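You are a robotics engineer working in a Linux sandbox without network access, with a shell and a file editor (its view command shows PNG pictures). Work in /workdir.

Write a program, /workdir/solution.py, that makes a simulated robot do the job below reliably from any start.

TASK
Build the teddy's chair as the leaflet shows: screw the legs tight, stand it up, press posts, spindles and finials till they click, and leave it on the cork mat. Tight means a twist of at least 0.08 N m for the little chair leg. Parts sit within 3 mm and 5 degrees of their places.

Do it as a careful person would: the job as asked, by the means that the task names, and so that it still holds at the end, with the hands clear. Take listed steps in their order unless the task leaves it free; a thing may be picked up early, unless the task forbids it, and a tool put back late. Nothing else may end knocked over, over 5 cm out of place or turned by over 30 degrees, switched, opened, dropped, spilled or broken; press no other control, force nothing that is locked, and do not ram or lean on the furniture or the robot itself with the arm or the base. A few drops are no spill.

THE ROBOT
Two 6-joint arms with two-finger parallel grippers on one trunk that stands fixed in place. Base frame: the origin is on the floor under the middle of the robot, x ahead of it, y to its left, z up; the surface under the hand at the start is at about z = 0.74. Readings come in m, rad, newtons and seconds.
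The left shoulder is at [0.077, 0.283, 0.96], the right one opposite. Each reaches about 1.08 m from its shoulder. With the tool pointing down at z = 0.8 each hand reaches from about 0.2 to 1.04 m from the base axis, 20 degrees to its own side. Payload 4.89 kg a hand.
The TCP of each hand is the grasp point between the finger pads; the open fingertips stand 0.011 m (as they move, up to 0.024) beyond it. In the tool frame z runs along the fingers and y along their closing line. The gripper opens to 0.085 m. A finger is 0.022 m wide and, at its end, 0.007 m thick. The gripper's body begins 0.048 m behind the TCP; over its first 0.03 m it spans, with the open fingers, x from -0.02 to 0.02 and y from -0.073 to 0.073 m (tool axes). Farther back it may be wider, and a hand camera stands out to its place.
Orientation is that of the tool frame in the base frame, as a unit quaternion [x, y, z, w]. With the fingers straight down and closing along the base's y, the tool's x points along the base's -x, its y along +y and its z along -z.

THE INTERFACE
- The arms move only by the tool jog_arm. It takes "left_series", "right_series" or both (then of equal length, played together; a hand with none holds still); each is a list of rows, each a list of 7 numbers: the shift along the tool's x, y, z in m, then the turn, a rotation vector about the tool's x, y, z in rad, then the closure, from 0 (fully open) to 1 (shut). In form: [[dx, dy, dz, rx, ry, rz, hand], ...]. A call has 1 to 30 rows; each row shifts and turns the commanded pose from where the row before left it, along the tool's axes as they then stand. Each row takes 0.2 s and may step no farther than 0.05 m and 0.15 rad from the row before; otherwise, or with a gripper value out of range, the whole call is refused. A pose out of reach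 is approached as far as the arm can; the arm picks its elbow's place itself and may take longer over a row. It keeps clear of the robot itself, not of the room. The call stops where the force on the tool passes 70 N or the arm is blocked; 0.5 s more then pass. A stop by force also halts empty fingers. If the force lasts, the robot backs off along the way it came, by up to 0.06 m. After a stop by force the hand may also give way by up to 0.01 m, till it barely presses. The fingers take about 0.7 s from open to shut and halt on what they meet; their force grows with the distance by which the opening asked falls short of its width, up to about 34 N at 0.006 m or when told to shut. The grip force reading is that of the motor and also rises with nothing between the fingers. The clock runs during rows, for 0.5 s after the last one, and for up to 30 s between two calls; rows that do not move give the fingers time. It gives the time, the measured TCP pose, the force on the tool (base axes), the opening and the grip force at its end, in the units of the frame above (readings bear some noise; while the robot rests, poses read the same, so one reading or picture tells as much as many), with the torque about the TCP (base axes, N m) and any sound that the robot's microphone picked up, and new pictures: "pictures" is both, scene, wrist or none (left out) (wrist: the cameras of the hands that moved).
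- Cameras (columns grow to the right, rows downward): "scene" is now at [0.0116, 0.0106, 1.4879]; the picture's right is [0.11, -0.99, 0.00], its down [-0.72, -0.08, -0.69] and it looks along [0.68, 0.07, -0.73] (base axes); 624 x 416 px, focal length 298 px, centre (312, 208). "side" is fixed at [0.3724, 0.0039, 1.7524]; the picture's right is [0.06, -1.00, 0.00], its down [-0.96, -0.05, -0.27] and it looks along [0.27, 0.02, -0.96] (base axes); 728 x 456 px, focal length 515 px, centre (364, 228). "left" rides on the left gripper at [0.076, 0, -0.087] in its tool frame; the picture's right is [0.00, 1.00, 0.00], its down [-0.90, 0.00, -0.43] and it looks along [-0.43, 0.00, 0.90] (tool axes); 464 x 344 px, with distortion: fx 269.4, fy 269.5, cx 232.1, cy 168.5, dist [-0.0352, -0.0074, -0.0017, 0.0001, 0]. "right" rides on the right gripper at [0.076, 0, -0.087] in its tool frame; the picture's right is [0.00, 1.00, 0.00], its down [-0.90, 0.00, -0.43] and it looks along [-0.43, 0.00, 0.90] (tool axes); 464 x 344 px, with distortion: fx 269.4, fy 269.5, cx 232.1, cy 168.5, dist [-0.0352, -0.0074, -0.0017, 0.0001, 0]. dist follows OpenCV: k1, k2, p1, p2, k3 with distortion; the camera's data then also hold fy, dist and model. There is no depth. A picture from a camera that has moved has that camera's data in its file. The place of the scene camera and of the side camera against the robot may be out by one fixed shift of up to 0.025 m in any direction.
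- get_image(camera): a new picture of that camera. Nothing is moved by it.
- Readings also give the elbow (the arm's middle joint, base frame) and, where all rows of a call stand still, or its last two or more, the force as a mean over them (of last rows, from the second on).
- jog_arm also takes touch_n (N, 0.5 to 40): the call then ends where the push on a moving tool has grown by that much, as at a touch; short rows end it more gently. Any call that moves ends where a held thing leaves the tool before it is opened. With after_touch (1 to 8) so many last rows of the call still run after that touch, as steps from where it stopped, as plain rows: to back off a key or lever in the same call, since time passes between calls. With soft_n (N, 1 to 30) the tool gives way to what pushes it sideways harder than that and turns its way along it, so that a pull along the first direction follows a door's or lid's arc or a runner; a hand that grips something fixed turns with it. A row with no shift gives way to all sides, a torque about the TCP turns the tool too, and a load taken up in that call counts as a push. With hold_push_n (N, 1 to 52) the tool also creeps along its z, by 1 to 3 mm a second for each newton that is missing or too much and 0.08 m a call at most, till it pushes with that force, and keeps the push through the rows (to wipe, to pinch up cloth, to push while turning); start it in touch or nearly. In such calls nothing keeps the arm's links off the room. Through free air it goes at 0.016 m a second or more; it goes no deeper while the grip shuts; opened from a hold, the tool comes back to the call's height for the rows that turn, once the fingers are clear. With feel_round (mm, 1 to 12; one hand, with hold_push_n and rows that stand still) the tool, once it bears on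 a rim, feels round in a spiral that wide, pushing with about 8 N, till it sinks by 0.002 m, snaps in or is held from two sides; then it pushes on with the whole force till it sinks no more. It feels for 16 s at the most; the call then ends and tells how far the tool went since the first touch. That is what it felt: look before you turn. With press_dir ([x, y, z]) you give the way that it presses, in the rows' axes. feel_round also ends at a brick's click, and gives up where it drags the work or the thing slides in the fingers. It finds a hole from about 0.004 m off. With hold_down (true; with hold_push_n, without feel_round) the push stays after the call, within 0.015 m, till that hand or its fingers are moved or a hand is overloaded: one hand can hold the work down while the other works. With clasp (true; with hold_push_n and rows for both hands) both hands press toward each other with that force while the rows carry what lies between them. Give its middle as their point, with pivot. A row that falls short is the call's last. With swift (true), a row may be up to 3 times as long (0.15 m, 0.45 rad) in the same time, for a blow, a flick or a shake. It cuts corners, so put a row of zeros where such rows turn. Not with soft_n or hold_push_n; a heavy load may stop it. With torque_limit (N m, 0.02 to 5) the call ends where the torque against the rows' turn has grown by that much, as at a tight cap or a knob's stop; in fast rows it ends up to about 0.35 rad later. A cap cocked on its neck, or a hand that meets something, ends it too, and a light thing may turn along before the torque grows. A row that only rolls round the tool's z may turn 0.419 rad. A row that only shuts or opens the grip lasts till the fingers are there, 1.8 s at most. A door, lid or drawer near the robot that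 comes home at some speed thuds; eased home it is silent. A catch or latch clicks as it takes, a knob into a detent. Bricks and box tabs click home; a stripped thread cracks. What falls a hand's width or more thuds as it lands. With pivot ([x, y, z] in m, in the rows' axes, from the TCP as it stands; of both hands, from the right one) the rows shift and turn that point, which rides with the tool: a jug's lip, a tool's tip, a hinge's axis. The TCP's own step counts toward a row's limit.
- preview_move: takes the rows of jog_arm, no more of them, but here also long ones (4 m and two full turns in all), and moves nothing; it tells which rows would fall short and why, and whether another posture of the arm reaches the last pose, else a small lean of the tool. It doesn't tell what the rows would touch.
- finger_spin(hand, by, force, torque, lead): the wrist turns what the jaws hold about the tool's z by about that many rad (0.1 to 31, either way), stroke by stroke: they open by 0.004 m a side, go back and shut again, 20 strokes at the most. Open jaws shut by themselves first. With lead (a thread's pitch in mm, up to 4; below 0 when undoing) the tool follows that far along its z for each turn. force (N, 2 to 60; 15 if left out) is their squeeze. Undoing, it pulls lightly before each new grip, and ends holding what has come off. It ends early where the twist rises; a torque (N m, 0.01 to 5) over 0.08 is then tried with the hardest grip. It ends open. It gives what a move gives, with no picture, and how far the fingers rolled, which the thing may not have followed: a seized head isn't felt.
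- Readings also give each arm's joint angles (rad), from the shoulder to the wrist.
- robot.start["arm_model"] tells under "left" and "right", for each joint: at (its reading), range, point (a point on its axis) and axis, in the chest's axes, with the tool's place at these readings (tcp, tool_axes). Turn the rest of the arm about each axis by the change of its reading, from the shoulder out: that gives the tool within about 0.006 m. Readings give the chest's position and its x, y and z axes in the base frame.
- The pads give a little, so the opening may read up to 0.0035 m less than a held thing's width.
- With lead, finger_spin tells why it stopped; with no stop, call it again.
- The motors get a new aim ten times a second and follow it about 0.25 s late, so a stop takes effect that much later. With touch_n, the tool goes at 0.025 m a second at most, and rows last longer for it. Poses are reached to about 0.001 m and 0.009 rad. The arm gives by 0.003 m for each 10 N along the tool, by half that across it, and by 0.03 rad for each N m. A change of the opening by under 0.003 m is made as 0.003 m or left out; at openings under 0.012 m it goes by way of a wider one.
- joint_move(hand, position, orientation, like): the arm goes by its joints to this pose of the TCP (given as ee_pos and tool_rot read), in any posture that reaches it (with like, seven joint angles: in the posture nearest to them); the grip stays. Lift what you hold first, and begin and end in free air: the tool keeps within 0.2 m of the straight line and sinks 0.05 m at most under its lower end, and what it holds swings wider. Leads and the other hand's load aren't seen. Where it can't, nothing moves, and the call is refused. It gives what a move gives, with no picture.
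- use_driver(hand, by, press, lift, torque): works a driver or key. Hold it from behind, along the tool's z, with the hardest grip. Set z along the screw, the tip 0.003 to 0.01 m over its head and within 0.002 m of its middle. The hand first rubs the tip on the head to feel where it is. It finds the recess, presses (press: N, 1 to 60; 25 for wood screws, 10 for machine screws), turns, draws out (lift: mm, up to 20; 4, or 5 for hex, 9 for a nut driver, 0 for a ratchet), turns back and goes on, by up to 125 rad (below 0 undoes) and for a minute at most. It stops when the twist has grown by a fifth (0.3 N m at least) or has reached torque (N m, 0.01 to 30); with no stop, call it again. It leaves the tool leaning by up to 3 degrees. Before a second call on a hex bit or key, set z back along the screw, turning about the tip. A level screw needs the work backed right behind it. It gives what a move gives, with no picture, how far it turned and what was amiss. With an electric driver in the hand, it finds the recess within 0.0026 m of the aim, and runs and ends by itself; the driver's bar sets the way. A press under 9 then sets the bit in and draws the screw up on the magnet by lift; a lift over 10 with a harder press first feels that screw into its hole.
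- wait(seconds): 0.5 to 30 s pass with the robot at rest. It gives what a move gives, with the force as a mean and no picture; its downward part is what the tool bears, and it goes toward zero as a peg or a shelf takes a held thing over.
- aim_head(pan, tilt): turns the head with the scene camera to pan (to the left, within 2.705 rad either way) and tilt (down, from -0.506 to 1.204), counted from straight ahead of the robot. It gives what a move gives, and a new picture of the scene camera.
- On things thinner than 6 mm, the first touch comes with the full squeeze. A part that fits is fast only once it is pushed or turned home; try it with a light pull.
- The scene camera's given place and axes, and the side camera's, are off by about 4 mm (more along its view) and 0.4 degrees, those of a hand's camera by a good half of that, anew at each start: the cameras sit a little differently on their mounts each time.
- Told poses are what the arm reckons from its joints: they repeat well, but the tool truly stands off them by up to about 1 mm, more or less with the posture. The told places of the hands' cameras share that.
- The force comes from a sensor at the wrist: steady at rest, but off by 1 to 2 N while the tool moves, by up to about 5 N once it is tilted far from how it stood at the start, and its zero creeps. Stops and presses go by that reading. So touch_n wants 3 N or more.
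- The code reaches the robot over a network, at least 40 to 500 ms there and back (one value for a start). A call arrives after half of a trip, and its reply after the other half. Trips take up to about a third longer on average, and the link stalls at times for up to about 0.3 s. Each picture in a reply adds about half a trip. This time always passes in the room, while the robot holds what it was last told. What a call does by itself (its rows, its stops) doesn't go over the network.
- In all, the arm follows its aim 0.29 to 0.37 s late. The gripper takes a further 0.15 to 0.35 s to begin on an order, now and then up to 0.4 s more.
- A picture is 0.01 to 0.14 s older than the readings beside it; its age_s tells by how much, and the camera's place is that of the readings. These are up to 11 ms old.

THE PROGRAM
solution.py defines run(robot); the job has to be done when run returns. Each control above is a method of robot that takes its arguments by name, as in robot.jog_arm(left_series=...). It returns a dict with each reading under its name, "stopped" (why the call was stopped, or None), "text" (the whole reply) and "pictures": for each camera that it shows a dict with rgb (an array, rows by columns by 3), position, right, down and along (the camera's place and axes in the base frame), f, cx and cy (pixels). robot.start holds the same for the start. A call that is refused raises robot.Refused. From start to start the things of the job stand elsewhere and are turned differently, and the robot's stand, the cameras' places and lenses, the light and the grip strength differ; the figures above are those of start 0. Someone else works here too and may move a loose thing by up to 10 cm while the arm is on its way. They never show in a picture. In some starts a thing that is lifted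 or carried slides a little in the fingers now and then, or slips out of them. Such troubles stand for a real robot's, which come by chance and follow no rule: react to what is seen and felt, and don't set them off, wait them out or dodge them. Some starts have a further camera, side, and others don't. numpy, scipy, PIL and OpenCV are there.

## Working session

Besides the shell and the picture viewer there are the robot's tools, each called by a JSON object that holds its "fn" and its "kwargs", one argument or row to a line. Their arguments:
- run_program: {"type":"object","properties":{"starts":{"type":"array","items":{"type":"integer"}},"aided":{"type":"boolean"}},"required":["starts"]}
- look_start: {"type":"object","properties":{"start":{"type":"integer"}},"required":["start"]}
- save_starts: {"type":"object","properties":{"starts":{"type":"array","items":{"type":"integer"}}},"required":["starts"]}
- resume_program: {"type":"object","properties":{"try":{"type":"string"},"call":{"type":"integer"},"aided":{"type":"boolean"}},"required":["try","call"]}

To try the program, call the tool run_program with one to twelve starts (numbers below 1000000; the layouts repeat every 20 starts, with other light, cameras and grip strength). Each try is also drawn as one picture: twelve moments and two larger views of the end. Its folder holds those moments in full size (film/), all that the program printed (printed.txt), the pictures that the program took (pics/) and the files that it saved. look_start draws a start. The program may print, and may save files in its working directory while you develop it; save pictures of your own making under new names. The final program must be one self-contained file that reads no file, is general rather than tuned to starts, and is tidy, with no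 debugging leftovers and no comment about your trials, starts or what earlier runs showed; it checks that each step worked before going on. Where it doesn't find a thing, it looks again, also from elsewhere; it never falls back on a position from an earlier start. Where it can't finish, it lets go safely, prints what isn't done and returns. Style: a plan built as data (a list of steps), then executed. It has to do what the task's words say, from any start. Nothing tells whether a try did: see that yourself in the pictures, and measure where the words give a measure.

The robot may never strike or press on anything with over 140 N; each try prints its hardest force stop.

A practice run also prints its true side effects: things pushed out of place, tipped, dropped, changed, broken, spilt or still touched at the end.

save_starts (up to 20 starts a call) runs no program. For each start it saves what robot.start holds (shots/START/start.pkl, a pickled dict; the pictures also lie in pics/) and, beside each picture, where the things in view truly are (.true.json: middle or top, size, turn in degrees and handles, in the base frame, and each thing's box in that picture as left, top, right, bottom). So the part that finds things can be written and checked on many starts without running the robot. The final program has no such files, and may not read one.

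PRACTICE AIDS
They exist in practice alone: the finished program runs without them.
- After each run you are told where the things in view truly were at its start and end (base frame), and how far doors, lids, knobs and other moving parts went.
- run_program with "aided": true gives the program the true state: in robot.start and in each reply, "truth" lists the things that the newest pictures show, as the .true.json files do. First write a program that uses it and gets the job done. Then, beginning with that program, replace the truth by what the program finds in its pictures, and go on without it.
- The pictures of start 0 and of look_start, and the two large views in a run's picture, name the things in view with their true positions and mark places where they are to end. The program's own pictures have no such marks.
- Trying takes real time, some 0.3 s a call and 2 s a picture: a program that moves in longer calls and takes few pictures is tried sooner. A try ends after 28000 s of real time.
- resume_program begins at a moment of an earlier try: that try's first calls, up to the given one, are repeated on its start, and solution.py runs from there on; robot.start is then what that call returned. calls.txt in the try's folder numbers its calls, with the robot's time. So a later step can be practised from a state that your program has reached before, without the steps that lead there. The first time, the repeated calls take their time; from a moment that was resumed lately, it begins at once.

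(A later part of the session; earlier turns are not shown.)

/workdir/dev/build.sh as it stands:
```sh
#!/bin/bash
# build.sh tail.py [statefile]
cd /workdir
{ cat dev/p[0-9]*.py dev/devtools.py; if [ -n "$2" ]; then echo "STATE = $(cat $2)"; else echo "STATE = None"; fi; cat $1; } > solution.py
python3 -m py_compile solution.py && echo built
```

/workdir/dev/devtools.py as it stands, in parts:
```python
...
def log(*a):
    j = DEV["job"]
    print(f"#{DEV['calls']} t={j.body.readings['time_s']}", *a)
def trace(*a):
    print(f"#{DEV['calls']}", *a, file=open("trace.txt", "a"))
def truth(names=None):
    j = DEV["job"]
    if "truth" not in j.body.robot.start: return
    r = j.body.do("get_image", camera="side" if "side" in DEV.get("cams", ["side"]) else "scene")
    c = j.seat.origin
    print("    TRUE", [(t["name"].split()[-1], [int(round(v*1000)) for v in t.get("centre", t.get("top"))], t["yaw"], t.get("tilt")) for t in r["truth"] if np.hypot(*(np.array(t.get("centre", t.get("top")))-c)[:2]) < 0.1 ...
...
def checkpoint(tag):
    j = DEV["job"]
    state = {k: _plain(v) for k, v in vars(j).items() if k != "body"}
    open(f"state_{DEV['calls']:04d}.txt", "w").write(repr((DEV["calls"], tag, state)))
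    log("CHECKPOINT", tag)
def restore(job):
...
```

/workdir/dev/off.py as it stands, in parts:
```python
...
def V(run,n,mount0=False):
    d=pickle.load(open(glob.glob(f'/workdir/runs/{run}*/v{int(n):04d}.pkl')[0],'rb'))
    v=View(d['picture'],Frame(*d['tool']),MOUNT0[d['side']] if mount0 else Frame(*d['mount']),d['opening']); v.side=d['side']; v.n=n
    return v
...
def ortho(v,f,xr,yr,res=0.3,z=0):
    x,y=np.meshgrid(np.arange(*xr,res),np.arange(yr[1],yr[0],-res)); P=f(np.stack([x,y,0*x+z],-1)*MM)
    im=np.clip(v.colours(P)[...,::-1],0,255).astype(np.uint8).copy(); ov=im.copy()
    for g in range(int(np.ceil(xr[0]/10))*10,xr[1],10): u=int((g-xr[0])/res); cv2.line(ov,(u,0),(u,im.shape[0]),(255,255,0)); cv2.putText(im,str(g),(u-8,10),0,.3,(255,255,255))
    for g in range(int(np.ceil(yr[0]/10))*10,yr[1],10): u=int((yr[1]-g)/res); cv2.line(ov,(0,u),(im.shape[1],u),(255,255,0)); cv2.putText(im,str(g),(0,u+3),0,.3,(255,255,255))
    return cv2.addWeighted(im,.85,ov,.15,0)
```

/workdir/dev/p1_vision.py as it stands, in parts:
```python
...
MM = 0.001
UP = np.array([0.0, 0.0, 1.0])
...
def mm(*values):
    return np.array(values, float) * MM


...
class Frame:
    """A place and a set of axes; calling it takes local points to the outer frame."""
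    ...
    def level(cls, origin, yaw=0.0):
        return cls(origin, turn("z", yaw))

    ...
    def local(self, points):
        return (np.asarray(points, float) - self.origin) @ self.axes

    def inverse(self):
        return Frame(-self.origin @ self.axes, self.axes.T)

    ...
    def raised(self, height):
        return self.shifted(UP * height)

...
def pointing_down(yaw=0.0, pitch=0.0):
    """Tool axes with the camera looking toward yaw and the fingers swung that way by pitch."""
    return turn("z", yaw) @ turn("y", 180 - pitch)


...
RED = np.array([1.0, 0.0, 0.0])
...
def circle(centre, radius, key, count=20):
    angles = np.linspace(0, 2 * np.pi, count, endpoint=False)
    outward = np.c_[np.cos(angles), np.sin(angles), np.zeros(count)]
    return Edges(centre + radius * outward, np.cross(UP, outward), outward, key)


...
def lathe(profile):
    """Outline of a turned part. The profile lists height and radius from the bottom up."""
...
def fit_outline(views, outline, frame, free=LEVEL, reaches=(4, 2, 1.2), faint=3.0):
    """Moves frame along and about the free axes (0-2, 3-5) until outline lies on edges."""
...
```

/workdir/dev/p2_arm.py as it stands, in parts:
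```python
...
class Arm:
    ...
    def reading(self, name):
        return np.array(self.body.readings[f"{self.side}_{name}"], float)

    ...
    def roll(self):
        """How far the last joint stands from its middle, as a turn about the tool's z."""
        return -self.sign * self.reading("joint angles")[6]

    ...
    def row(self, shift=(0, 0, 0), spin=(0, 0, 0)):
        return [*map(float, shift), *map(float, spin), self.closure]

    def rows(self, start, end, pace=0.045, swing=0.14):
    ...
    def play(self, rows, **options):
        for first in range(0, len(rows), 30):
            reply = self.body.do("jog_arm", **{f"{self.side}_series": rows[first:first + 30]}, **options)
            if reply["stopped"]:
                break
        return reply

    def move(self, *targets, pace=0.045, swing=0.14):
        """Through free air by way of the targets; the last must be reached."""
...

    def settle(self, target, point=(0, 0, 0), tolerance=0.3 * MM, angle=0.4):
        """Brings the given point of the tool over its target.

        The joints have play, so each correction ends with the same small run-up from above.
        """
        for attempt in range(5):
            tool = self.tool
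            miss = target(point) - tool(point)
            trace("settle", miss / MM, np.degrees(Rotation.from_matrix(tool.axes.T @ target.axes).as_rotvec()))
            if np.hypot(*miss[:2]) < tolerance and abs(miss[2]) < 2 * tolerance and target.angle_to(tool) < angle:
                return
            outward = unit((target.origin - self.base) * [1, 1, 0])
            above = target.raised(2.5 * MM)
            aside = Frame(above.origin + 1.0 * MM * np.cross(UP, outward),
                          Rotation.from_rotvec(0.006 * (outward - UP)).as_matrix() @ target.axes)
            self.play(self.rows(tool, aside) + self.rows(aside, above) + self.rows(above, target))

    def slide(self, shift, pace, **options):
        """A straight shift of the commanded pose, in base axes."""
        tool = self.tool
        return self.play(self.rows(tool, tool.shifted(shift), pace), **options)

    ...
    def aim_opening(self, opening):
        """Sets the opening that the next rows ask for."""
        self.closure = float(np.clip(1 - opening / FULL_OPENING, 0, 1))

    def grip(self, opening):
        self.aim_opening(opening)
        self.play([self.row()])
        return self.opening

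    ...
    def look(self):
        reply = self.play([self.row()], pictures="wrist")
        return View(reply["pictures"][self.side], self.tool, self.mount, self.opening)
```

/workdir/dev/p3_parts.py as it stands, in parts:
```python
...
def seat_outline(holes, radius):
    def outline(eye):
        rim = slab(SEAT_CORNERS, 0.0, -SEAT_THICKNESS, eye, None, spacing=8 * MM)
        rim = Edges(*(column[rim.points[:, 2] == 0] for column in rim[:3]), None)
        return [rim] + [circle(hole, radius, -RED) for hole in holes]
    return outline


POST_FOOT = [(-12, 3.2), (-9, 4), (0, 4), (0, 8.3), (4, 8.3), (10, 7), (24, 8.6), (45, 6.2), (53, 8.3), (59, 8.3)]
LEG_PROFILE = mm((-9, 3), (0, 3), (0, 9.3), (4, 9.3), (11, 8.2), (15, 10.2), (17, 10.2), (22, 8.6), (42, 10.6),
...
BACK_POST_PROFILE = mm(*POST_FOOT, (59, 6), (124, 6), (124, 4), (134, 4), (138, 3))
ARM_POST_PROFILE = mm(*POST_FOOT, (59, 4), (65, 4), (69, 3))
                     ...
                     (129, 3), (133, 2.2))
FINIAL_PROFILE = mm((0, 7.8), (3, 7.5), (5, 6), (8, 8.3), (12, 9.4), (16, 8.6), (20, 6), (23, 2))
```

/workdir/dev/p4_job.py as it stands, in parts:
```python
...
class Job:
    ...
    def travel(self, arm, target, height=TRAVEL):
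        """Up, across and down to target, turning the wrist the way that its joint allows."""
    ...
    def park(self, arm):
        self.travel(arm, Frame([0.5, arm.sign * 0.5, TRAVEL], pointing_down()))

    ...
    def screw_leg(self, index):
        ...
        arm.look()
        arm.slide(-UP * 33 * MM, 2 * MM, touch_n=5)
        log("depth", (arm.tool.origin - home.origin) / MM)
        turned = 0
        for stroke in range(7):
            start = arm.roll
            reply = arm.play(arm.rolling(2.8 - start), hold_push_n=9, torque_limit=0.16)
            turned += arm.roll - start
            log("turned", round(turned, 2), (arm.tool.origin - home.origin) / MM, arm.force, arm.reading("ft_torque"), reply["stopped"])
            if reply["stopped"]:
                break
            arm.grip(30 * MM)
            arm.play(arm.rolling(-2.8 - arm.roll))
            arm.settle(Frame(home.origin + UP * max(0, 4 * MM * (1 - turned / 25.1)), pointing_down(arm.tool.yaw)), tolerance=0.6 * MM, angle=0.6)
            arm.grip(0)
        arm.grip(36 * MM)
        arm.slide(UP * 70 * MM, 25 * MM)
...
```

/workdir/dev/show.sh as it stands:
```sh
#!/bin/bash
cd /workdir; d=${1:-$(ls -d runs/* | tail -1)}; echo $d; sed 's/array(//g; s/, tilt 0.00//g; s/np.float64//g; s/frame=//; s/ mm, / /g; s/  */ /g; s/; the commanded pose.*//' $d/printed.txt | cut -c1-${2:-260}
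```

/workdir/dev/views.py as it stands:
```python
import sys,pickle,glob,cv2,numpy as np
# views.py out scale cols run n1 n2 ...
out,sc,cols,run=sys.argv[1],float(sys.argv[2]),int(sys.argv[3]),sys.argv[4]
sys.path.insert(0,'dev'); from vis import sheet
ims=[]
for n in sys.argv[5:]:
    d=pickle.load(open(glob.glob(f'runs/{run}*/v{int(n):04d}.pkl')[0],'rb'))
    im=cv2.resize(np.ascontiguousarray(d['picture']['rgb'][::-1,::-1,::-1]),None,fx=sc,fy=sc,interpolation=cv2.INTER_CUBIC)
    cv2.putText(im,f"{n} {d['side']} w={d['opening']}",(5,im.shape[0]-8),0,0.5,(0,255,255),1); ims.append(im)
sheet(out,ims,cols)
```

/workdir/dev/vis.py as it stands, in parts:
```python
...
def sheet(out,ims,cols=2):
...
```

View /workdir/tmp/a.png

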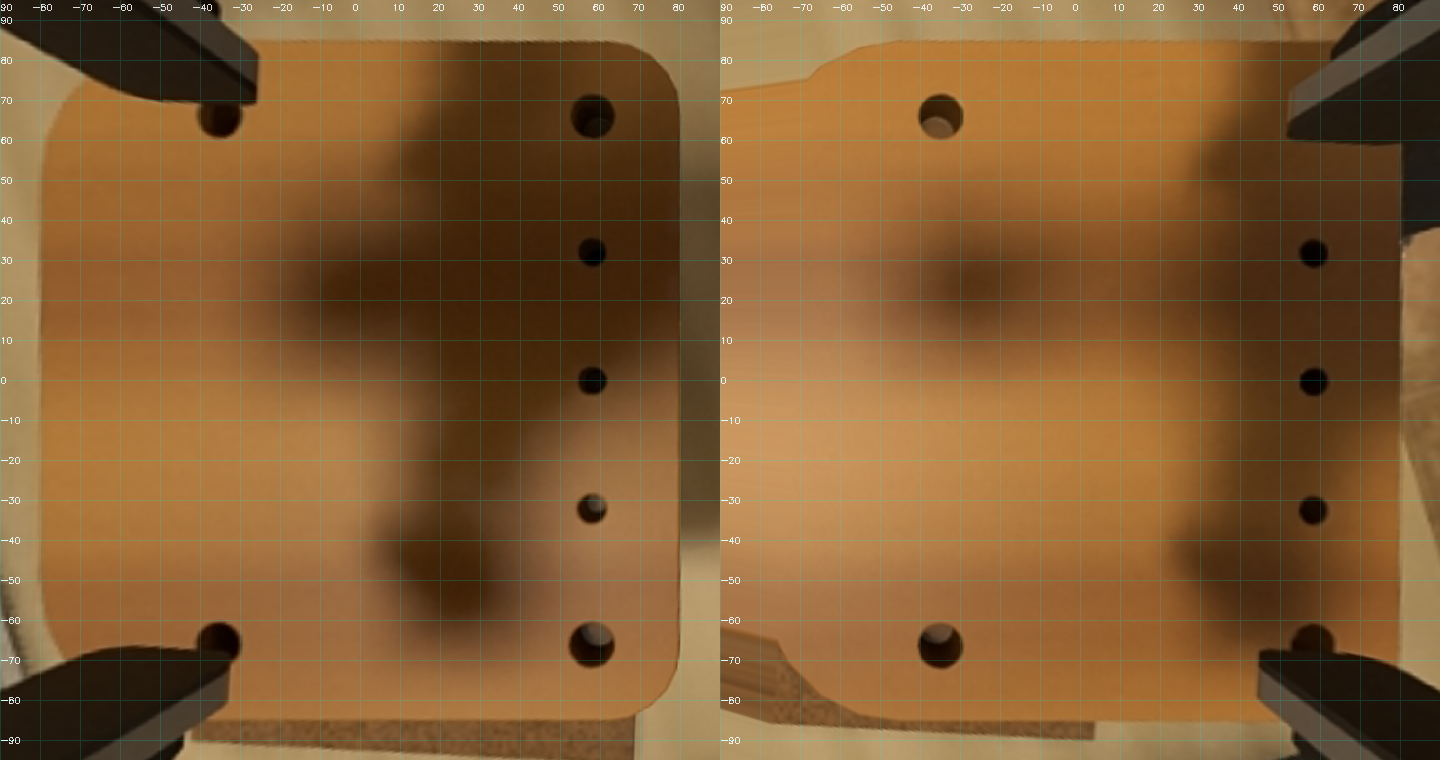

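```bash
cd /workdir; cat > tmp/t.py <<'E'
exec(open('/workdir/dev/off.py').read())
st=eval(open('runs/011_start0/state_0285.txt').read())[2]
TL=Frame(*st['trays']['left'][1:]); TR=Frame(*st['trays']['right'][1:]); print(TL,TR)
A=TL@Frame.level(mm(-45,20,18),90)
ims=[ortho(V('012',n),A,(-75,75),(-22,22),.2) for n in (333,340,342)]
R=TR@Frame.level(mm(-90,0,26),90)
ims+=[ortho(V('012',n),R,(-90,90),(-20,20),.225) for n in (352,359)]
Rf=R@Frame(mm(0,9,-26),np.array([[1,0,0],[0,0,1],[0,-1,0]]).T)
ims+=[ortho(V('012',361),Rf,(-90,90),(-8,40),.225)]
for v0 in (45,-45):
  F=TL@Frame(mm(-95,v0,0),np.array([[0,-1,0],[0,0,1],[-1,0,0]]).T)
  ims+=[ortho(V('012',344),F,(-20,20),(-8,32),.12)]
ims[-2]=np.hstack(ims[-2:]); ims.pop()
Af=A@Frame(mm(0,12,-18),np.array([[1,0,0],[0,0,1],[0,-1,0]]).T)
ims+=[ortho(V('012',324),Af,(-75,75),(-8,36),.2)]
sheet('tmp/a.png',ims,2)
E
python3 tmp/t.py
```

```text
[684.3 388.2 760. ] mm, yaw 0.06, tilt 0.00 [ 669.8 -255.5  760. ] mm, yaw -0.08, tilt 0.00
```

View /workdir/tmp/a.png

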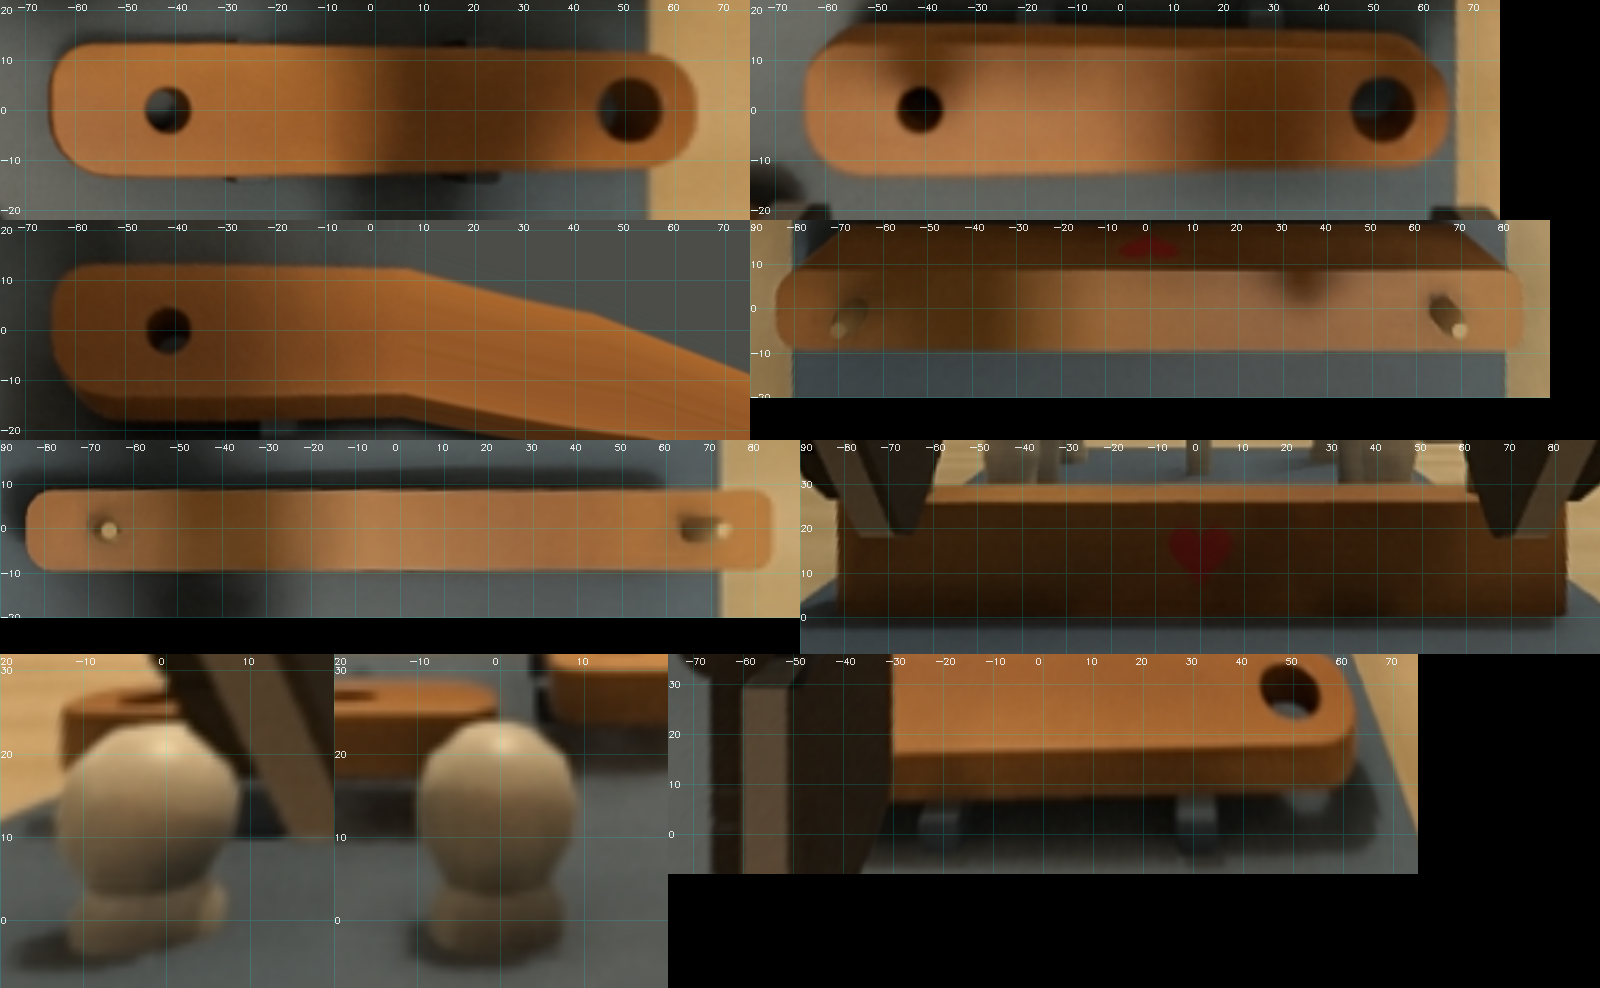

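```bash
cd /workdir; python3 - <<'E'
s=open('dev/p2_arm.py').read()
a=s.index("    def settle"); b=s.index("    def slide")
s=s[:a]+'''    def settle(self, target, point=(0, 0, 0), tolerance=0.45 * MM, angle=0.45):
        """Creeps on until the given point of the tool stands over its target."""
        for _ in range(6):
            tool = self.tool
            miss = target(point) - tool(point)
            lean = Rotation.from_matrix(tool.axes.T @ target.axes).as_rotvec()
            trace("settle", miss / MM, np.degrees(lean))
            if np.hypot(*miss[:2]) < tolerance and abs(miss[2]) < MM and np.degrees(np.abs(lean).max()) < angle:
                return
            lean[np.degrees(np.abs(lean)) < angle] = 0
            axes = tool.axes @ Rotation.from_rotvec(0.6 * lean).as_matrix()
            self.play(self.rows(tool, Frame(tool(point) + 0.6 * miss - axes @ point, axes)))

'''+s[b:]
open('dev/p2_arm.py','w').write(s)
s=open('dev/p3_parts.py').read()
s=s.replace("POST_FOOT = [(-12, 3.2), (-9, 4), (0, 4),","POST_FOOT = [(-12, 4), (-9, 5), (0, 5),")
s=s.replace("FINIAL_PROFILE = mm((0, 7.8), (3, 7.5), (5, 6), (8, 8.3), (12, 9.4), (16, 8.6), (20, 6), (23, 2))","FINIAL_PROFILE = mm((0, 7.6), (3.5, 7.6), (5.5, 6), (8, 7.6), (13, 9.2), (17, 8.4), (21, 5.6), (23.3, 2))")
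s+='''
POST_HOLES = mm([58, 66, 0], [58, -66, 0], [-35, 66, 0], [-35, -66, 0])
SPINDLE_HOLES = mm([58, 32, 0], [58, 0, 0], [58, -32, 0])


def top_outline(eye):
    return seat_outline([], 0)(eye) + [circle(h, 5.5 * MM, RED * -1) for h in POST_HOLES] + [circle(h, 3.5 * MM, -RED) for h in SPINDLE_HOLES]
'''
open('dev/p3_parts.py','w').write(s)
E
cat > dev/e9.py <<'E'
def steps(arm):
    for name,shift,spin in (("x",mm(.25,0,0),(0,0,0)),("y",mm(0,.25,0),(0,0,0)),("roll",(0,0,0),(0,0,.002))):
        j0=arm.reading("joint angles"); t0=arm.tool; c=0
        for sg in [1]*7+[-1]*7:
            arm.play([arm.row(np.array(shift)*sg,np.array(spin)*sg)]); c+=sg
            trace(name,c,t0.local(arm.tool.origin)/MM,((arm.reading("joint angles")-j0)*1000).round())
def fetch(job,arm,slot,hold,profile,yaw=0):
    tray=job.trays[arm.side]
    arm.aim_opening(34*MM)
    job.travel(arm, Frame(tray(slot+mm(0,0,175)), pointing_down(tray.yaw+yaw)), 1.06)
    view=arm.look()
    fit=fit_outline([view], lathe(profile[np.argmax(profile[:,0]>=0):]), tray@Frame(slot), (0,1))
    log("part", fit.share, (fit.frame.origin-tray(slot))/MM)
    grasp=Frame(tray(slot+UP*hold), pointing_down(tray.yaw+yaw))
    arm.move(grasp,pace=0.03); arm.settle(grasp)
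    log("grip",arm.grip(0))
    held=arm.tool.inverse()@Frame(tray(slot)); held.origin[1]=0
    arm.look()
    arm.slide(UP*24*MM,6*MM)
    return held.origin
def post(job,slot,hold,profile,hole,tenon,yaw=180,gyaw=0):
    arm=job.right
    held=fetch(job,arm,slot,hold,profile,gyaw)
    axes=pointing_down(job.seat.yaw+yaw)
    job.travel(arm, Frame(job.seat(hole)+UP*(hold+tenon+35*MM),axes), 1.03+hold+tenon)
    fit=fit_outline([arm.look()],top_outline,job.seat)
    log("seat",fit.share,fit.shares,(fit.frame(hole)-job.seat(hole))/MM,arm.opening)
    job.seat=fit.frame
    home=Frame(job.seat(hole)-axes@held,axes)
    arm.move(home.raised(tenon+6*MM)); arm.settle(home.raised(tenon+6*MM),held+mm(0,0,0)+[0,0,tenon])
    arm.look()
    def rep(tag,r): log(tag,(arm.tool.origin-home.origin)/MM,arm.force-f0,arm.reading("ft_torque"),r["stopped"])
    f0=arm.force
    rep("touch",arm.slide(-UP*(tenon+9*MM),1.5*MM,touch_n=4))
    for n in (4,8,12,16,20,24,28):
        r=arm.play([arm.row()]*6,hold_push_n=n); rep(f"push{n}",r)
        if "click" in r["text"]: break
    arm.look(); truth()
    arm.grip(30*MM); arm.look()
    top=profile[-1,0]
    arm.move(Frame(job.seat(hole)+UP*(top+42*MM),axes))
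    arm.look(); truth()
    if "click" not in r["text"]:
        arm.grip(0); f0=arm.force
        home=Frame(job.seat(hole)+UP*top,axes)
        rep("toptouch",arm.slide(-UP*30*MM,2*MM,touch_n=4))
        for n in (10,15,20,25,30,35,40,46,52):
            r=arm.play([arm.row()]*6,hold_push_n=n); rep(f"top{n}",r)
            if "click" in r["text"]: break
        truth()
        arm.slide(UP*20*MM,5*MM)
    arm.look()
def run(robot):
    job=Job(robot); restore(job)
    job.seat=Frame.level(mm(666.7,68,886.6),162.83)
    job.park(job.left)
    steps(job.left)
    post(job,mm(90,60,0),97*MM,BACK_POST_PROFILE,POST_HOLES[1],12*MM); checkpoint("p1")
    post(job,mm(90,-60,0),97*MM,BACK_POST_PROFILE,POST_HOLES[0],12*MM); checkpoint("p2")
    post(job,mm(-25,60,0),42*MM,ARM_POST_PROFILE,POST_HOLES[3],12*MM,yaw=90); checkpoint("p3")
    post(job,mm(-25,-60,0),42*MM,ARM_POST_PROFILE,POST_HOLES[2],12*MM,yaw=-90); checkpoint("p4")
E
dev/build.sh dev/e9.py runs/011_start0/state_0285.txt
```

```text
built
```

{"fn": "resume_program", "kwargs": {
  "try": "011_start0",
  "call": 285,
  "aided": true
}}

```text
start 0: the program ran to its end; ended at 819 s after 235 calls; force stops 0; side effects: wc stump1 is still touched; picture: runs/013_start0/film.png
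truly, at the start (base frame, m): cork mat top [0.718, 0.102, 0.744], turned -110.0 degrees; little chair seat middle [0.718, 0.102, 0.753], turned 70.0 degrees; armrest middle [0.729, 0.32, 0.773], turned -90.0 degrees; armrest middle [0.64, 0.408, 0.773], turned 0.0 degrees; top rail middle [0.58, -0.255, 0.777], turned -90.0 degrees; little chair leg middle [0.769, 0.443, 0.818], turned -90.0 degrees; little chair leg middle [0.769, 0.378, 0.818], turned -90.0 degrees; little chair leg middle [0.704, 0.443, 0.818], turned -90.0 degrees; little chair leg middle [0.704, 0.378, 0.818], turned -90.0 degrees; back post middle [0.76, -0.195, 0.824], turned -90.0 degrees; back post middle [0.76, -0.315, 0.824], turned -90.0 degrees; short arm post middle [0.645, -0.195, 0.789], turned -90.0 degrees; short arm post middle [0.645, -0.315, 0.789], turned -90.0 degrees; back spindle middle [0.703, -0.195, 0.821], turned -90.0 degrees; back spindle middle [0.73, -0.255, 0.821], turned -90.0 degrees; back spindle middle [0.703, -0.315, 0.821], turned -90.0 degrees
truly, at the end (base frame, m): little chair seat middle [0.674, 0.07, 0.878], turned 73.0 degrees; armrest middle [0.729, 0.32, 0.773], turned -90.0 degrees; armrest middle [0.64, 0.408, 0.773], turned 0.0 degrees; top rail middle [0.58, -0.255, 0.777], turned -90.0 degrees; little chair leg middle [0.648, 0.129, 0.811], turned -111.0 degrees; little chair leg middle [0.62, 0.037, 0.811], turned -108.0 degrees; little chair leg middle [0.7, 0.012, 0.811], turned -109.0 degrees; back post middle [0.638, 0.15, 0.951], turned -107.0 degrees; back post middle [0.599, 0.024, 0.951], turned -107.0 degrees; short arm post middle [0.727, 0.122, 0.917], turned 164.0 degrees; short arm post middle [0.688, -0.004, 0.916], turned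 -18.0 degrees; back spindle middle [0.703, -0.195, 0.821], turned -90.0 degrees; back spindle middle [0.73, -0.255, 0.821], turned -90.0 degrees; back spindle middle [0.703, -0.315, 0.821], turned -90.0 degrees; finial middle [0.586, 0.433, 0.772], turned -90.0 degrees; finial middle [0.586, 0.343, 0.772], turned -90.0 degrees
tool got
#491 t=775.6 push4 [ 0.   -0.11  1.7 ] [ 0.1 -0.2  4.8] [-0.14  0.07  0.02] None
#492 t=777.5 push8 [0.3  0.19 1.6 ] [-0.3 -0.5  8.5] [-0.15  0.07  0.03] None
#493 t=779.3 push12 [0.2  0.19 1.6 ] [ 0.4 -0.4 10.3] [-0.17  0.04  0.02] None
#494 t=781.2 push16 [0.3  0.39 1.4 ] [-0.3 -1.  15.9] [-0.18  0.05  0.02] None
#495 t=783.1 TEXT heard: snap
#495 t=783.1 push20 [0.6  0.19 0.5 ] [-2.4 -2.  19.9] [-0.21  0.2   0.03] None
#496 t=785.0 push24 [0.7  0.29 0.4 ] [-0.6 -1.7 23.4] [-0.2   0.25  0.04] None
#497 t=786.9 push28 [ 1.2   0.69 -0.2 ] [-1.8 -2.3 27.1] [-0.17  0.18  0.04] None
    TRUE [('seat', [673, 69, 878], 72.0, 0), ('leg', [647, 128, 811], -112.0, 0), ('leg', [618, 36, 811], -108.0, 0), ('leg', [698, 11, 811], -109.0, 0), ('post', [638, 150, 951], -107.0, 0), ('post', [597, 24, 951], -108.0, 0), ('post', [726, 121, 916], 163.0, 0), ('post', [686, -4, 916], -18.0, 0)]
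    TRUE [('seat', [673, 69, 878], 72.0, 0), ('leg', [647, 128, 811], -112.0, 0), ('leg', [618, 36, 811], -108.0, 0), ('leg', [698, 11, 811], -109.0, 0), ('post', [637, 150, 951], -107.0, 0), ('post', [597, 24, 951], -108.0, 0), ('post', [726, 121, 916], 163.0, 0), ('post', [686, -4, 916], -18.0, 0)]
#508 t=799.3 toptouch [-0.11  0.35 24.9 ] [ 0.1 -0.7  0.6] [-0.1   0.05  0.03] stopped in row 12 (right hand): the force on the tool changed by as much as was asked; the commanded pose now lies on the row's line, as far along as the tool got
#509 t=801.1 top10 [-0.01  0.35 24.7 ] [-0.5 -1.  10.2] [-0.13  0.04  0.04] None
#510 t=803.0 top15 [ 0.19  0.35 24.6 ] [-1.  -1.6 15.5] [-0.12  0.03  0.05] None
#511 t=804.9 top20 [-0.01  0.45 24.5 ] [ 0.3 -1.4 19.4] [-0.13  0.01  0.04] None
#512 t=806.8 top25 [ 0.19  0.55 24.4 ] [-0.5 -2.  25. ] [-0.13  0.    0.05] None
#513 t=808.7 top30 [ 0.29  0.85 24.4 ] [-1.  -1.6 30.5] [-0.15 -0.03  0.06] None
#514 t=810.6 top35 [ 0.69  0.65 24.3 ] [-2.4 -1.2 36. ] [-0.14 -0.04  0.05] None
#515 t=812.5 top40 [ 1.19  0.65 24.1 ] [-1.9 -1.8 39.8] [-0.19 -0.04  0.06] None
#516 t=814.4 top46 [ 1.19  0.25 23.9 ] [-1.3 -1.9 45.3] [-0.14 -0.04  0.06] None
#517 t=816.2 top52 [ 1.49  0.75 23.9 ] [-1.7 -2.6 52.8] [-0.2  -0.07  0.06] None
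    TRUE [('seat', [674, 70, 878], 73.0, 0), ('leg', [648, 129, 811], -111.0, 0), ('leg', [620, 37, 811], -108.0, 0), ('leg', [700, 12, 811], -109.0, 0), ('post', [638, 150, 951], -107.0, 0), ('post', [599, 24, 950], -107.0, 0), ('post', [727, 122, 916], 164.0, 0), ('post', [688, -4, 916], -18.0, 0)]
#520 t=818.9 CHECKPOINT p4
```

```bash
cd /workdir; grep -v settle runs/013_start0/trace.txt | cut -c1-100; dev/show.sh runs/013_start0 150 | sed "s/('leg', [^)]*), //g; s/('mat', [^)]*), //; s/stopped in row.*/STOP/" | head -110
```

```text
#287 x 1 [-0.  -0.   0.1] [0. 0. 0. 0. 0. 0. 0.]
#288 x 2 [0. 0. 0.] [0. 0. 0. 0. 0. 0. 0.]
#289 x 3 [0. 0. 0.] [0. 0. 0. 0. 0. 0. 0.]
#290 x 4 [-0.  -0.   0.1] [0. 0. 0. 0. 0. 0. 0.]
#291 x 5 [0. 0. 0.] [0. 0. 0. 0. 0. 0. 0.]
#292 x 6 [ 1.  -0.1 -0.1] [ 0. -4.  0.  3.  0.  0. -1.]
#293 x 7 [ 1.  -0.1  0. ] [ 0. -4.  0.  3.  0.  0. -1.]
#294 x 6 [ 1.  -0.1 -0.1] [ 0. -4.  0.  3.  0.  0. -1.]
#295 x 5 [ 1.  -0.1  0. ] [ 0. -4.  0.  3.  0.  0. -1.]
#296 x 4 [ 0.1  0.  -0.2] [0. 0. 0. 0. 0. 0. 0.]
#297 x 3 [ 0.1  0.  -0.2] [0. 0. 0. 0. 0. 0. 0.]
#298 x 2 [ 0.1  0.  -0.2] [0. 0. 0. 0. 0. 0. 0.]
#299 x 1 [ 0.1  0.  -0.2] [0. 0. 0. 0. 0. 0. 0.]
#300 x 0 [ 0.1  0.  -0.1] [0. 0. 0. 0. 0. 0. 0.]
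#301 y 1 [0. 0. 0.] [0. 0. 0. 0. 0. 0. 0.]
#302 y 2 [ 0.   0.  -0.1] [0. 0. 0. 0. 0. 0. 0.]
#303 y 3 [-1.1  1.   0.1] [ 0.  1.  0. -2.  0.  0. -1.]
#304 y 4 [-1.  1.  0.] [ 0.  1.  0. -2.  0.  0. -1.]
#305 y 5 [-1.   1.   0.1] [ 0.  1.  0. -2.  0.  0. -1.]
#306 y 6 [-1.  1.  0.] [ 0.  1.  0. -2.  0.  0. -1.]
#307 y 7 [-1.   1.   0.1] [ 0.  1.  0. -2.  0.  0. -1.]
#308 y 6 [-1.  1.  0.] [ 0.  1.  0. -2.  0.  0. -1.]
#309 y 5 [-1.   1.   0.1] [ 0.  1.  0. -2.  0.  0. -1.]
#310 y 4 [-1.   1.   0.1] [ 0.  1.  0. -2.  0.  0. -1.]
#311 y 3 [-1.  1.  0.] [ 0.  1.  0. -2.  0.  0. -1.]
#312 y 2 [-1.   1.   0.1] [ 0.  1.  0. -2.  0.  0. -1.]
#313 y 1 [-1.  1.  0.] [ 0.  1.  0. -2.  0.  0. -1.]
#314 y 0 [-0.1 -0.2  0.1] [0. 0. 0. 0. 0. 0. 0.]
#315 roll 1 [-0.1  0.1  0.1] [0. 0. 0. 0. 0. 0. 0.]
#316 roll 2 [-0.1  0.1  0. ] [0. 0. 0. 0. 0. 0. 0.]
#317 roll 3 [-0.1  0.1  0. ] [0. 0. 0. 0. 0. 0. 0.]
#318 roll 4 [0.  0.1 0. ] [ -1.  -6.   0.   7.  11.  -3. -10.]
#319 roll 5 [0.  0.1 0. ] [ -1.  -6.   0.   7.  11.  -3. -10.]
#320 roll 6 [-0.   0.1  0.1] [ -1.  -6.   0.   7.  11.  -3. -10.]
#321 roll 7 [-0.   0.1  0.1] [ -1.  -6.   0.   7.  11.  -3. -10.]
#322 roll 6 [0.  0.1 0. ] [ -1.  -6.   0.   7.  11.  -3. -10.]
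#323 roll 5 [0.  0.1 0. ] [ -1.  -6.   0.   7.  11.  -3. -10.]
#324 roll 4 [0.  0.1 0. ] [ -1.  -6.   0.   7.  11.  -3. -10.]
#325 roll 3 [0.  0.1 0. ] [ -1.  -6.   0.   7.  11.  -3. -10.]
#326 roll 2 [0.  0.1 0. ] [ -1.  -6.   0.   7.  11.  -3. -10.]
#327 roll 1 [-0.   0.1  0.1] [0. 0. 0. 0. 0. 0. 0.]
#328 roll 0 [-0.1  0.1  0. ] [0. 0. 0. 0. 0. 0. 0.]
runs/013_start0
#330 t=531.8 part 0.8695652173913043 [0.63 0.03 0. ]
#335 t=537.1 grip 0.0116
#339 t=544.9 seat 0.8392857142857143 [0.85 1. 0.8 1. 0. 1. 1. 1. ] [0.03 0.1 0. ] 0.0116
#344 t=552.1 touch [-0.51 0.44 2. ] [0.2 0. 1.3] [-0.12 0.05 0.02] STOP
#345 t=554.0 push4 [-0.51 0.44 1.8 ] [-0.2 0.2 4.3] [-0.15 0.01 0.02] None
#346 t=555.8 push8 [-0.51 0.54 1.7 ] [0. 0.2 7.7] [-0.17 0.09 0.02] None
#347 t=557.7 push12 [-0.41 0.54 1.6 ] [ 0. -0.1 11.4] [-0.1 0.07 0.03] None
#348 t=559.6 TEXT heard: snap
#348 t=559.6 push16 [-0.11 0.84 0.6 ] [-0.9 -0.3 16.4] [-0.22 0.11 0. ] None
#349 t=561.5 push20 [-0.11 0.94 0.6 ] [-1. 0.2 20. ] [-0.27 0.11 0. ] None
#350 t=563.4 push24 [0.09 0.54 0.6 ] [-1.2 0.3 23.7] [-0.23 0.09 0.01] None
#351 t=565.3 push28 [ 0.19 0.54 -6.3 ] [-1.1 0.4 25. ] [-0.25 0.08 0.02] None
 TRUE [('seat', [666, 68, 878], 72.0, 0), ('post', [631, 149, 950], -107.0, 0
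 TRUE [('seat', [667, 68, 878], 72.0, 0), ('post', [631, 149, 951], -107.0, 0
#362 t=577.5 toptouch [ 0.3 0.12 25.4 ] [0.3 0.1 1.7] [-0.1 0.01 0.03] STOP
#363 t=579.4 top10 [ 0.3 0.32 25. ] [ 0. 0.2 10.3] [-0.11 0. 0.03] None
#364 t=581.3 top15 [-0. 0.02 24.9 ] [ 0.1 0.6 16.1] [-0.09 -0.02 0.03] None
#365 t=583.2 top20 [-0.6 0.22 24.9 ] [ 0. 0.8 19.8] [-0.07 -0.02 0.02] None
#366 t=585.0 top25 [-0.1 0.92 24.6 ] [-0.5 0.8 26.4] [-0.03 -0.03 0.02] None
#367 t=586.9 top30 [-0. 0.72 24.5 ] [-0.7 1.1 29.3] [-0.02 -0.05 0.01] None
#368 t=588.8 top35 [ 0.2 1.12 24.4 ] [-1. 1.6 34.6] [-0.05 -0.04 0.02] None
#369 t=590.7 top40 [-0.4 1.42 24.3 ] [-0.8 1.7 39.7] [ 0. -0.04 0.01] None
#370 t=592.6 top46 [-0.7 1.42 24.4 ] [-0.8 2.6 46.4] [0.02 0. 0.02] None
#371 t=594.5 top52 [-0.8 1.32 24.3 ] [-1.2 3. 51.8] [ 0.02 -0.04 0.01] None
 TRUE [('seat', [667, 68, 879], 72.0, 1), ('post', [631, 150, 950], -107.0, 1
#374 t=597.1 CHECKPOINT p1
#378 t=604.0 part 0.8876404494382022 [0.74 0. 0. ]
#386 t=612.1 grip 0.0116
#390 t=619.9 seat 0.7235294117647059 [0.81 0.85 0.05 0. 1. 1. 1. 1. ] [ 1.3 -1.72 0. ] 0.0116
#393 t=625.2 touch [-0.25 0.43 1.8 ] [-0.5 -0.4 1.1] [-0.04 0.03 0.02] STOP
#394 t=627.1 push4 [-0.15 0.53 1.7 ] [-0.6 -0.4 4.1] [-0.08 0.07 0.02] None
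#395 t=629.0 push8 [-0.15 0.63 1.5 ] [-0.9 -0.8 8.4] [-0.1 0.12 0.02] None
#396 t=630.9 push12 [0.05 0.83 1.4 ] [-1.5 -1.1 12.5] [-0.14 0.15 0.02] None
#397 t=632.8 TEXT heard: snap
#397 t=632.8 push16 [-0.05 0.23 0.3 ] [-2.3 -1.6 14.8] [-0.14 0.11 0.03] None
#398 t=634.6 push20 [0.15 0.53 0.2 ] [-3. -2.4 20.9] [-0.11 0.15 0.03] None
#399 t=636.5 push24 [-0.15 1.13 0.2 ] [-1.8 -1.8 22.4] [-0.13 0.08 0.02] None
#400 t=638.4 push28 [ 0.25 1.13 -0.5 ] [-1.8 -1.6 26.5] [-0.2 0.06 0.01] None
 TRUE [('seat', [669, 67, 878], 73.0, 0), ('post', [633, 148, 951], -107.0, 0
 TRUE [('seat', [670, 67, 878], 73.0, 0), ('post', [634, 148, 951], -107.0, 0
#411 t=651.0 toptouch [ 0.42 0.31 25.5 ] [ 0. -0.4 1.1] [-0.09 0.06 0.03] STOP
#412 t=652.9 top10 [ 0.42 0.31 25.3 ] [-0.9 -1.2 9.9] [-0.05 0.06 0.04] None
#413 t=654.8 top15 [ 0.52 0.51 25.2 ] [-1.2 -1.8 14.4] [-0.02 0.09 0.04] None
#414 t=656.7 top20 [ 0.62 0.71 25.1 ] [-1.8 -1.9 20.3] [-0.05 0.06 0.03] None
#415 t=658.6 top25 [ 0.52 0.51 25. ] [-1.2 -0.6 24.1] [-0.07 0.04 0.03] None
#416 t=660.4 top30 [ 0.52 0.91 24.8 ] [-1.5 -1.2 29.6] [-0.07 0.05 0.03] None
#417 t=662.3 top35 [ 0.32 0.71 24.6 ] [-1.8 -0.8 35.6] [-0.03 0.01 0.02] None
#418 t=664.2 top40 [ 0.22 0.51 24.6 ] [-1.8 -0.8 39.6] [-0.03 0.01 0.02] None
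#419 t=666.1 top46 [ 0.62 0.91 24.5 ] [-2.3 -1.3 46.7] [0.01 0.02 0.02] None
#420 t=668.0 top52 [ 0.82 1.11 24.4 ] [-2.5 -1.6 51.9] [0.03 0.02 0.02] None
 TRUE [('seat', [671, 69, 878], 73.0, 0), ('post', [635, 149, 951], -107.0, 0
#423 t=670.7 CHECKPOINT p2
#427 t=676.4 part 0.8478260869565217 [ 0.65 -0.05 0. ]
#432 t=682.2 grip 0.0165
#436 t=691.0 seat 0.5588235294117647 [0.56 0. 0. 0. 1. 0. 0. 1. ] [4.13 2.28 0. ] 0.0165
#439 t=696.4 touch [-0.09 -0.02 1.9 ] [ 0. -0.1 1.2] [-0.11 0.04 0.04] STOP
#440 t=698.4 push4 [-0.09 -0.02 1.8 ] [ 0. -0.3 3.9] [-0.1 0.05 0.04] None
#441 t=700.3 push8 [0.11 0.08 1.7 ] [ 0. -0.4 7.1] [-0.09 0.06 0.03] None
#442 t=702.2 push12 [0.11 0.28 1.6 ] [-0.4 -0.7 10.8] [-0.09 0.07 0.03] None
#443 t=704.1 TEXT heard: snap
#443 t=704.1 push16 [0.21 0.58 0.5 ] [-0.8 -0.6 15.7] [-0.2 0.17 0.03] None
#444 t=706.0 push20 [0.21 0.48 0.5 ] [-0.6 -0.3 19.1] [-0.16 0.18 0.02] None
#445 t=707.9 push24 [0.21 0.88 0.4 ] [ 0.6 0.2 24.2] [-0.07 0.19 0.03] None
#446 t=709.8 push28 [0.21 0.58 0.4 ] [ 0. 0.6 27.8] [-0.11 0.21 0.02] None
 TRUE [('seat', [672, 70, 878], 72.0, 0), ('leg', [617, 37, 811], -108.0,
 TRUE [('seat', [672, 69, 878], 72.0, 0), ('post', [637, 150, 951], -108.0, 0
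#457 t=722.8 toptouch [ 0.1 0.16 24.9 ] [ 0.3 -0.3 0.6] [-0.09 0.03 0.03] STOP
#458 t=724.6 top10 [ 0.3 0.26 24.5 ] [ 0.2 -0.7 9.3] [-0.08 0.07 0.03] None
#459 t=726.5 top15 [ 0.5 0.56 24.4 ] [-0.4 -0.4 14.2] [-0.09 0.05 0.02] None
#460 t=728.4 top20 [ 0.3 0.16 24.4 ] [ 1. 0.7 19.7] [-0.1 0.05 0.03] None
#461 t=730.3 top25 [ 0.2 0.16 24.3 ] [ 0.7 0.6 24.4] [-0.14 0.05 0.01] None
#462 t=732.2 top30 [ 0.3 0.36 24.2 ] [ 0.5 1.1 29.5] [-0.17 0.03 0.01] None
#463 t=734.1 top35 [ 0.7 1.26 23.8 ] [ 0.7 1.3 34.8] [-0.14 0.06 0.01] None
#464 t=736.0 top40 [ 0.7 1.56 23.7 ] [ 0.9 1.8 39.8] [-0.18 0.06 0.01] None
#465 t=737.9 top46 [ 0.9 1.36 23.6 ] [ 0.3 2.2 45.3] [-0.08 0.07 -0.01] None
#466 t=739.8 top52 [ 1.1 1.66 23.7 ] [ 0.3 2.6 51.8] [-0.1 0.04 -0.01] None
 TRUE [('seat', [673, 70, 879], 72.0, 1), ('post', [639, 152, 950], -108.0, 1
#469 t=742.5 CHECKPOINT p3
#473 t=750.0 part 0.8222222222222222 [0.64 0.06 0. ]
#478 t=755.9 grip 0.0165
#482 t=763.8 seat 0.5392156862745098 [0.56 0.05 0. 0.85 0. 1. 0. 0. ] [ 0.12 -0.8 0. ] 0.0165
#490 t=773.7 touch [-0.1 -0.11 1.8 ] [0.2 0.3 1. ] [-0.18 0.03 0.03] STOP
#491 t=775.6 push4 [ 0. -0.11 1.7 ] [ 0.1 -0.2 4.8] [-0.14 0.07 0.02] None
#492 t=777.5 push8 [0.3 0.19 1.6 ] [-0.3 -0.5 8.5] [-0.15 0.07 0.03] None
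#493 t=779.3 push12 [0.2 0.19 1.6 ] [ 0.4 -0.4 10.3] [-0.17 0.04 0.02] None
#494 t=781.2 push16 [0.3 0.39 1.4 ] [-0.3 -1. 15.9] [-0.18 0.05 0.02] None
#495 t=783.1 TEXT heard: snap
#495 t=783.1 push20 [0.6 0.19 0.5 ] [-2.4 -2. 19.9] [-0.21 0.2 0.03] None
#496 t=785.0 push24 [0.7 0.29 0.4 ] [-0.6 -1.7 23.4] [-0.2 0.25 0.04] None
#497 t=786.9 push28 [ 1.2 0.69 -0.2 ] [-1.8 -2.3 27.1] [-0.17 0.18 0.04] None
 TRUE [('seat', [673, 69, 878], 72.0, 0), ('leg', [698, 11, 811], -109.0, 0),
 TRUE [('seat', [673, 69, 878], 72.0, 0), ('leg', [698, 11, 811], -109.0, 0),
#508 t=799.3 toptouch [-0.11 0.35 24.9 ] [ 0.1 -0.7 0.6] [-0.1 0.05 0.03] STOP
#509 t=801.1 top10 [-0.01 0.35 24.7 ] [-0.5 -1. 10.2] [-0.13 0.04 0.04] None
#510 t=803.0 top15 [ 0.19 0.35 24.6 ] [-1. -1.6 15.5] [-0.12 0.03 0.05] None
#511 t=804.9 top20 [-0.01 0.45 24.5 ] [ 0.3 -1.4 19.4] [-0.13 0.01 0.04] None
#512 t=806.8 top25 [ 0.19 0.55 24.4 ] [-0.5 -2. 25. ] [-0.13 0. 0.05] None
#513 t=808.7 top30 [ 0.29 0.85 24.4 ] [-1. -1.6 30.5] [-0.15 -0.03 0.06] None
#514 t=810.6 top35 [ 0.69 0.65 24.3 ] [-2.4 -1.2 36. ] [-0.14 -0.04 0.05] None
#515 t=812.5 top40 [ 1.19 0.65 24.1 ] [-1.9 -1.8 39.8] [-0.19 -0.04 0.06] None
#516 t=814.4 top46 [ 1.19 0.25 23.9 ] [-1.3 -1.9 45.3] [-0.14 -0.04 0.06] None
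#517 t=816.2 top52 [ 1.49 0.75 23.9 ] [-1.7 -2.6 52.8] [-0.2 -0.07 0.06] None
 TRUE [('seat', [674, 70, 878], 73.0, 0), ('leg', [700, 12, 811], -109.0, 0),
#520 t=818.9 CHECKPOINT p4
```

```bash
cd /workdir; for s in 0 3; do dev/show.sh runs/011_start$s 150 | grep -E "calib|depth|seat [01]|part|stopped|TEXT"; done; python3 dev/views.py tmp/a.png 0.85 4 013 336 339 343 353 436 438 482 520
```

```text
#13 t=25.0 calib right 20 [ 0.57 -0.76 -1.53] [0.08 0.31 0.18] 0.06252709160824566 [718.2 102.4 762. ] yaw -20.13
#28 t=56.2 calib left 20 [-0.22 -0.83 0.05] [0.25 0.17 0.1 ] 0.04881029896672828 [718.4 102.6 762. ] yaw -19.93
#30 t=60.6 CHECKPOINT calibrated
#32 t=63.3 part 0.7849462365591398 [ 0.04 -0.02 0. ]
#39 t=74.0 seat 0.9562043795620438 [0.89 1. 1. 1. 1. ] [-0.29 -0.24 0. ] 0.0205
#50 t=86.5 depth [0.18 0.23 4.1 ]
#76 t=139.1 turned 25.16 [ 0.58 -0.47 -0.3 ] [ 0.2 -0.3 0.8] [ 0.06 0.02 -0.09] stopped in row 14 (left hand): the torque grew by the amount asked
#81 t=148.7 part 0.8709677419354839 [0.09 0.01 0. ]
#95 t=165.6 seat 0.9420289855072463 [0.83 1. 0. 1. ] [1.72 1.59 0. ] 0.0205
#106 t=178.5 depth [-0.76 0.3 3.9 ]
#141 t=239.6 turned 25.15 [-0.36 -0.4 -0.5 ] [-0.9 0.2 1. ] [ 0.01 -0.11 -0.12] stopped in row 14 (left hand): the torque grew by the amount asked
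#146 t=249.4 part 0.776595744680851 [ 0.12 -0.05 0. ]
#160 t=266.3 seat 0.8865979381443299 [0.81 1. 1. ] [ 0.54 -0.88 0. ] 0.0205
#166 t=274.8 depth [-0.05 0.09 4.1 ]
#199 t=337.3 turned 25.38 [ 0.65 -0.01 -1. ] [0.6 0.5 0.8] [-0.04 0.05 -0.13] stopped in row 2 (left hand): the torque grew by the amount asked
#204 t=345.6 part 0.7849462365591398 [0.07 0.01 0. ]
#211 t=356.1 seat 0.8301886792452831 [0.73 1. ] [2.08 1.94 0. ] 0.0201
#218 t=364.9 depth [ 0.12 -0.17 8.1 ]
#249 t=425.9 turned 25.39 [ 0.52 -0.97 -1.5 ] [-0.4 0.1 0.6] [-0.07 -0.12 -0.08] stopped in row 3 (left hand): the torque grew by the amount asked
#13 t=30.2 calib right 18 [-0.6 -1.72 -0.89] [-0.11 -0.1 -0.01] 0.06503714303076435 [655.2 18.4 762. ] yaw 12.50
#28 t=68.0 calib left 20 [-1.43 -1.85 2.02] [-0.22 0.13 0.14] 0.07903259193425072 [655.3 17.7 762. ] yaw 12.28
#30 t=73.1 CHECKPOINT calibrated
#32 t=76.8 part 0.8152173913043478 [-0.03 0.01 0. ]
#46 t=99.6 seat 0.9558823529411765 [0.89 1. 1. 1. 1. ] [-0.15 0.26 0. ] 0.0203
#49 t=106.8 depth [-0.08 0.11 4.2 ]
#76 t=169.6 turned 25.13 [ 0.02 -0.29 -1.6 ] [-0.1 1.5 0.1] [-0.02 -0.03 -0.08] stopped in row 14 (left hand): the torque grew by the amount asked
#81 t=181.3 part 0.7777777777777778 [-0. -0.09 0. ]
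#95 t=204.2 seat 0.9436619718309859 [0.87 1. 0. 1. ] [ 0.77 -3.04 0. ] 0.0203
#106 t=221.2 depth [-0.46 -0.49 4.2 ]
#133 t=284.4 turned 25.2 [-0.06 -0.29 -1.7 ] [ 1. -0.2 0.3] [ 0.08 -0.08 -0.08] stopped in row 14 (left hand): the torque grew by the amount asked
#138 t=296.0 part 0.7582417582417582 [ 0.06 -0.16 0. ]
#152 t=318.7 seat 0.8333333333333334 [0.71 1. 1. ] [-1.09 -0.16 0. ] 0.0203
#163 t=335.8 depth [-0.2 -0. 4.2]
#190 t=398.6 turned 25.2 [ 0.1 -0.7 -1.5] [ 0.3 0.5 -0.6] [ 0.02 0.01 -0.02] stopped in row 14 (left hand): the torque grew by the amount asked
#195 t=410.3 part 0.7934782608695652 [0.72 0.1 0. ]
#202 t=424.1 seat 0.8076923076923077 [0.69 1. ] [-0.24 -1.61 0. ] 0.0203
#213 t=440.8 depth [-0.15 -0.23 7.8 ]
#240 t=504.8 turned 25.55 [ 0.35 -0.43 -1.6 ] [ 0.4 -0.2 0.1] [-0.03 -0.08 -0.07] stopped in row 14 (left hand): the torque grew by the amount askedTraceback (most recent call last):
  File "/workdir/dev/views.py", line 7, in <module>
    d=pickle.load(open(glob.glob(f'runs/{run}*/v{int(n):04d}.pkl')[0],'rb'))
                       ~~~~~~~~~~~~~~~~~~~~~~~~~~~~~~~~~~~~~~~~~~~^^^
IndexError: list index out of range
```

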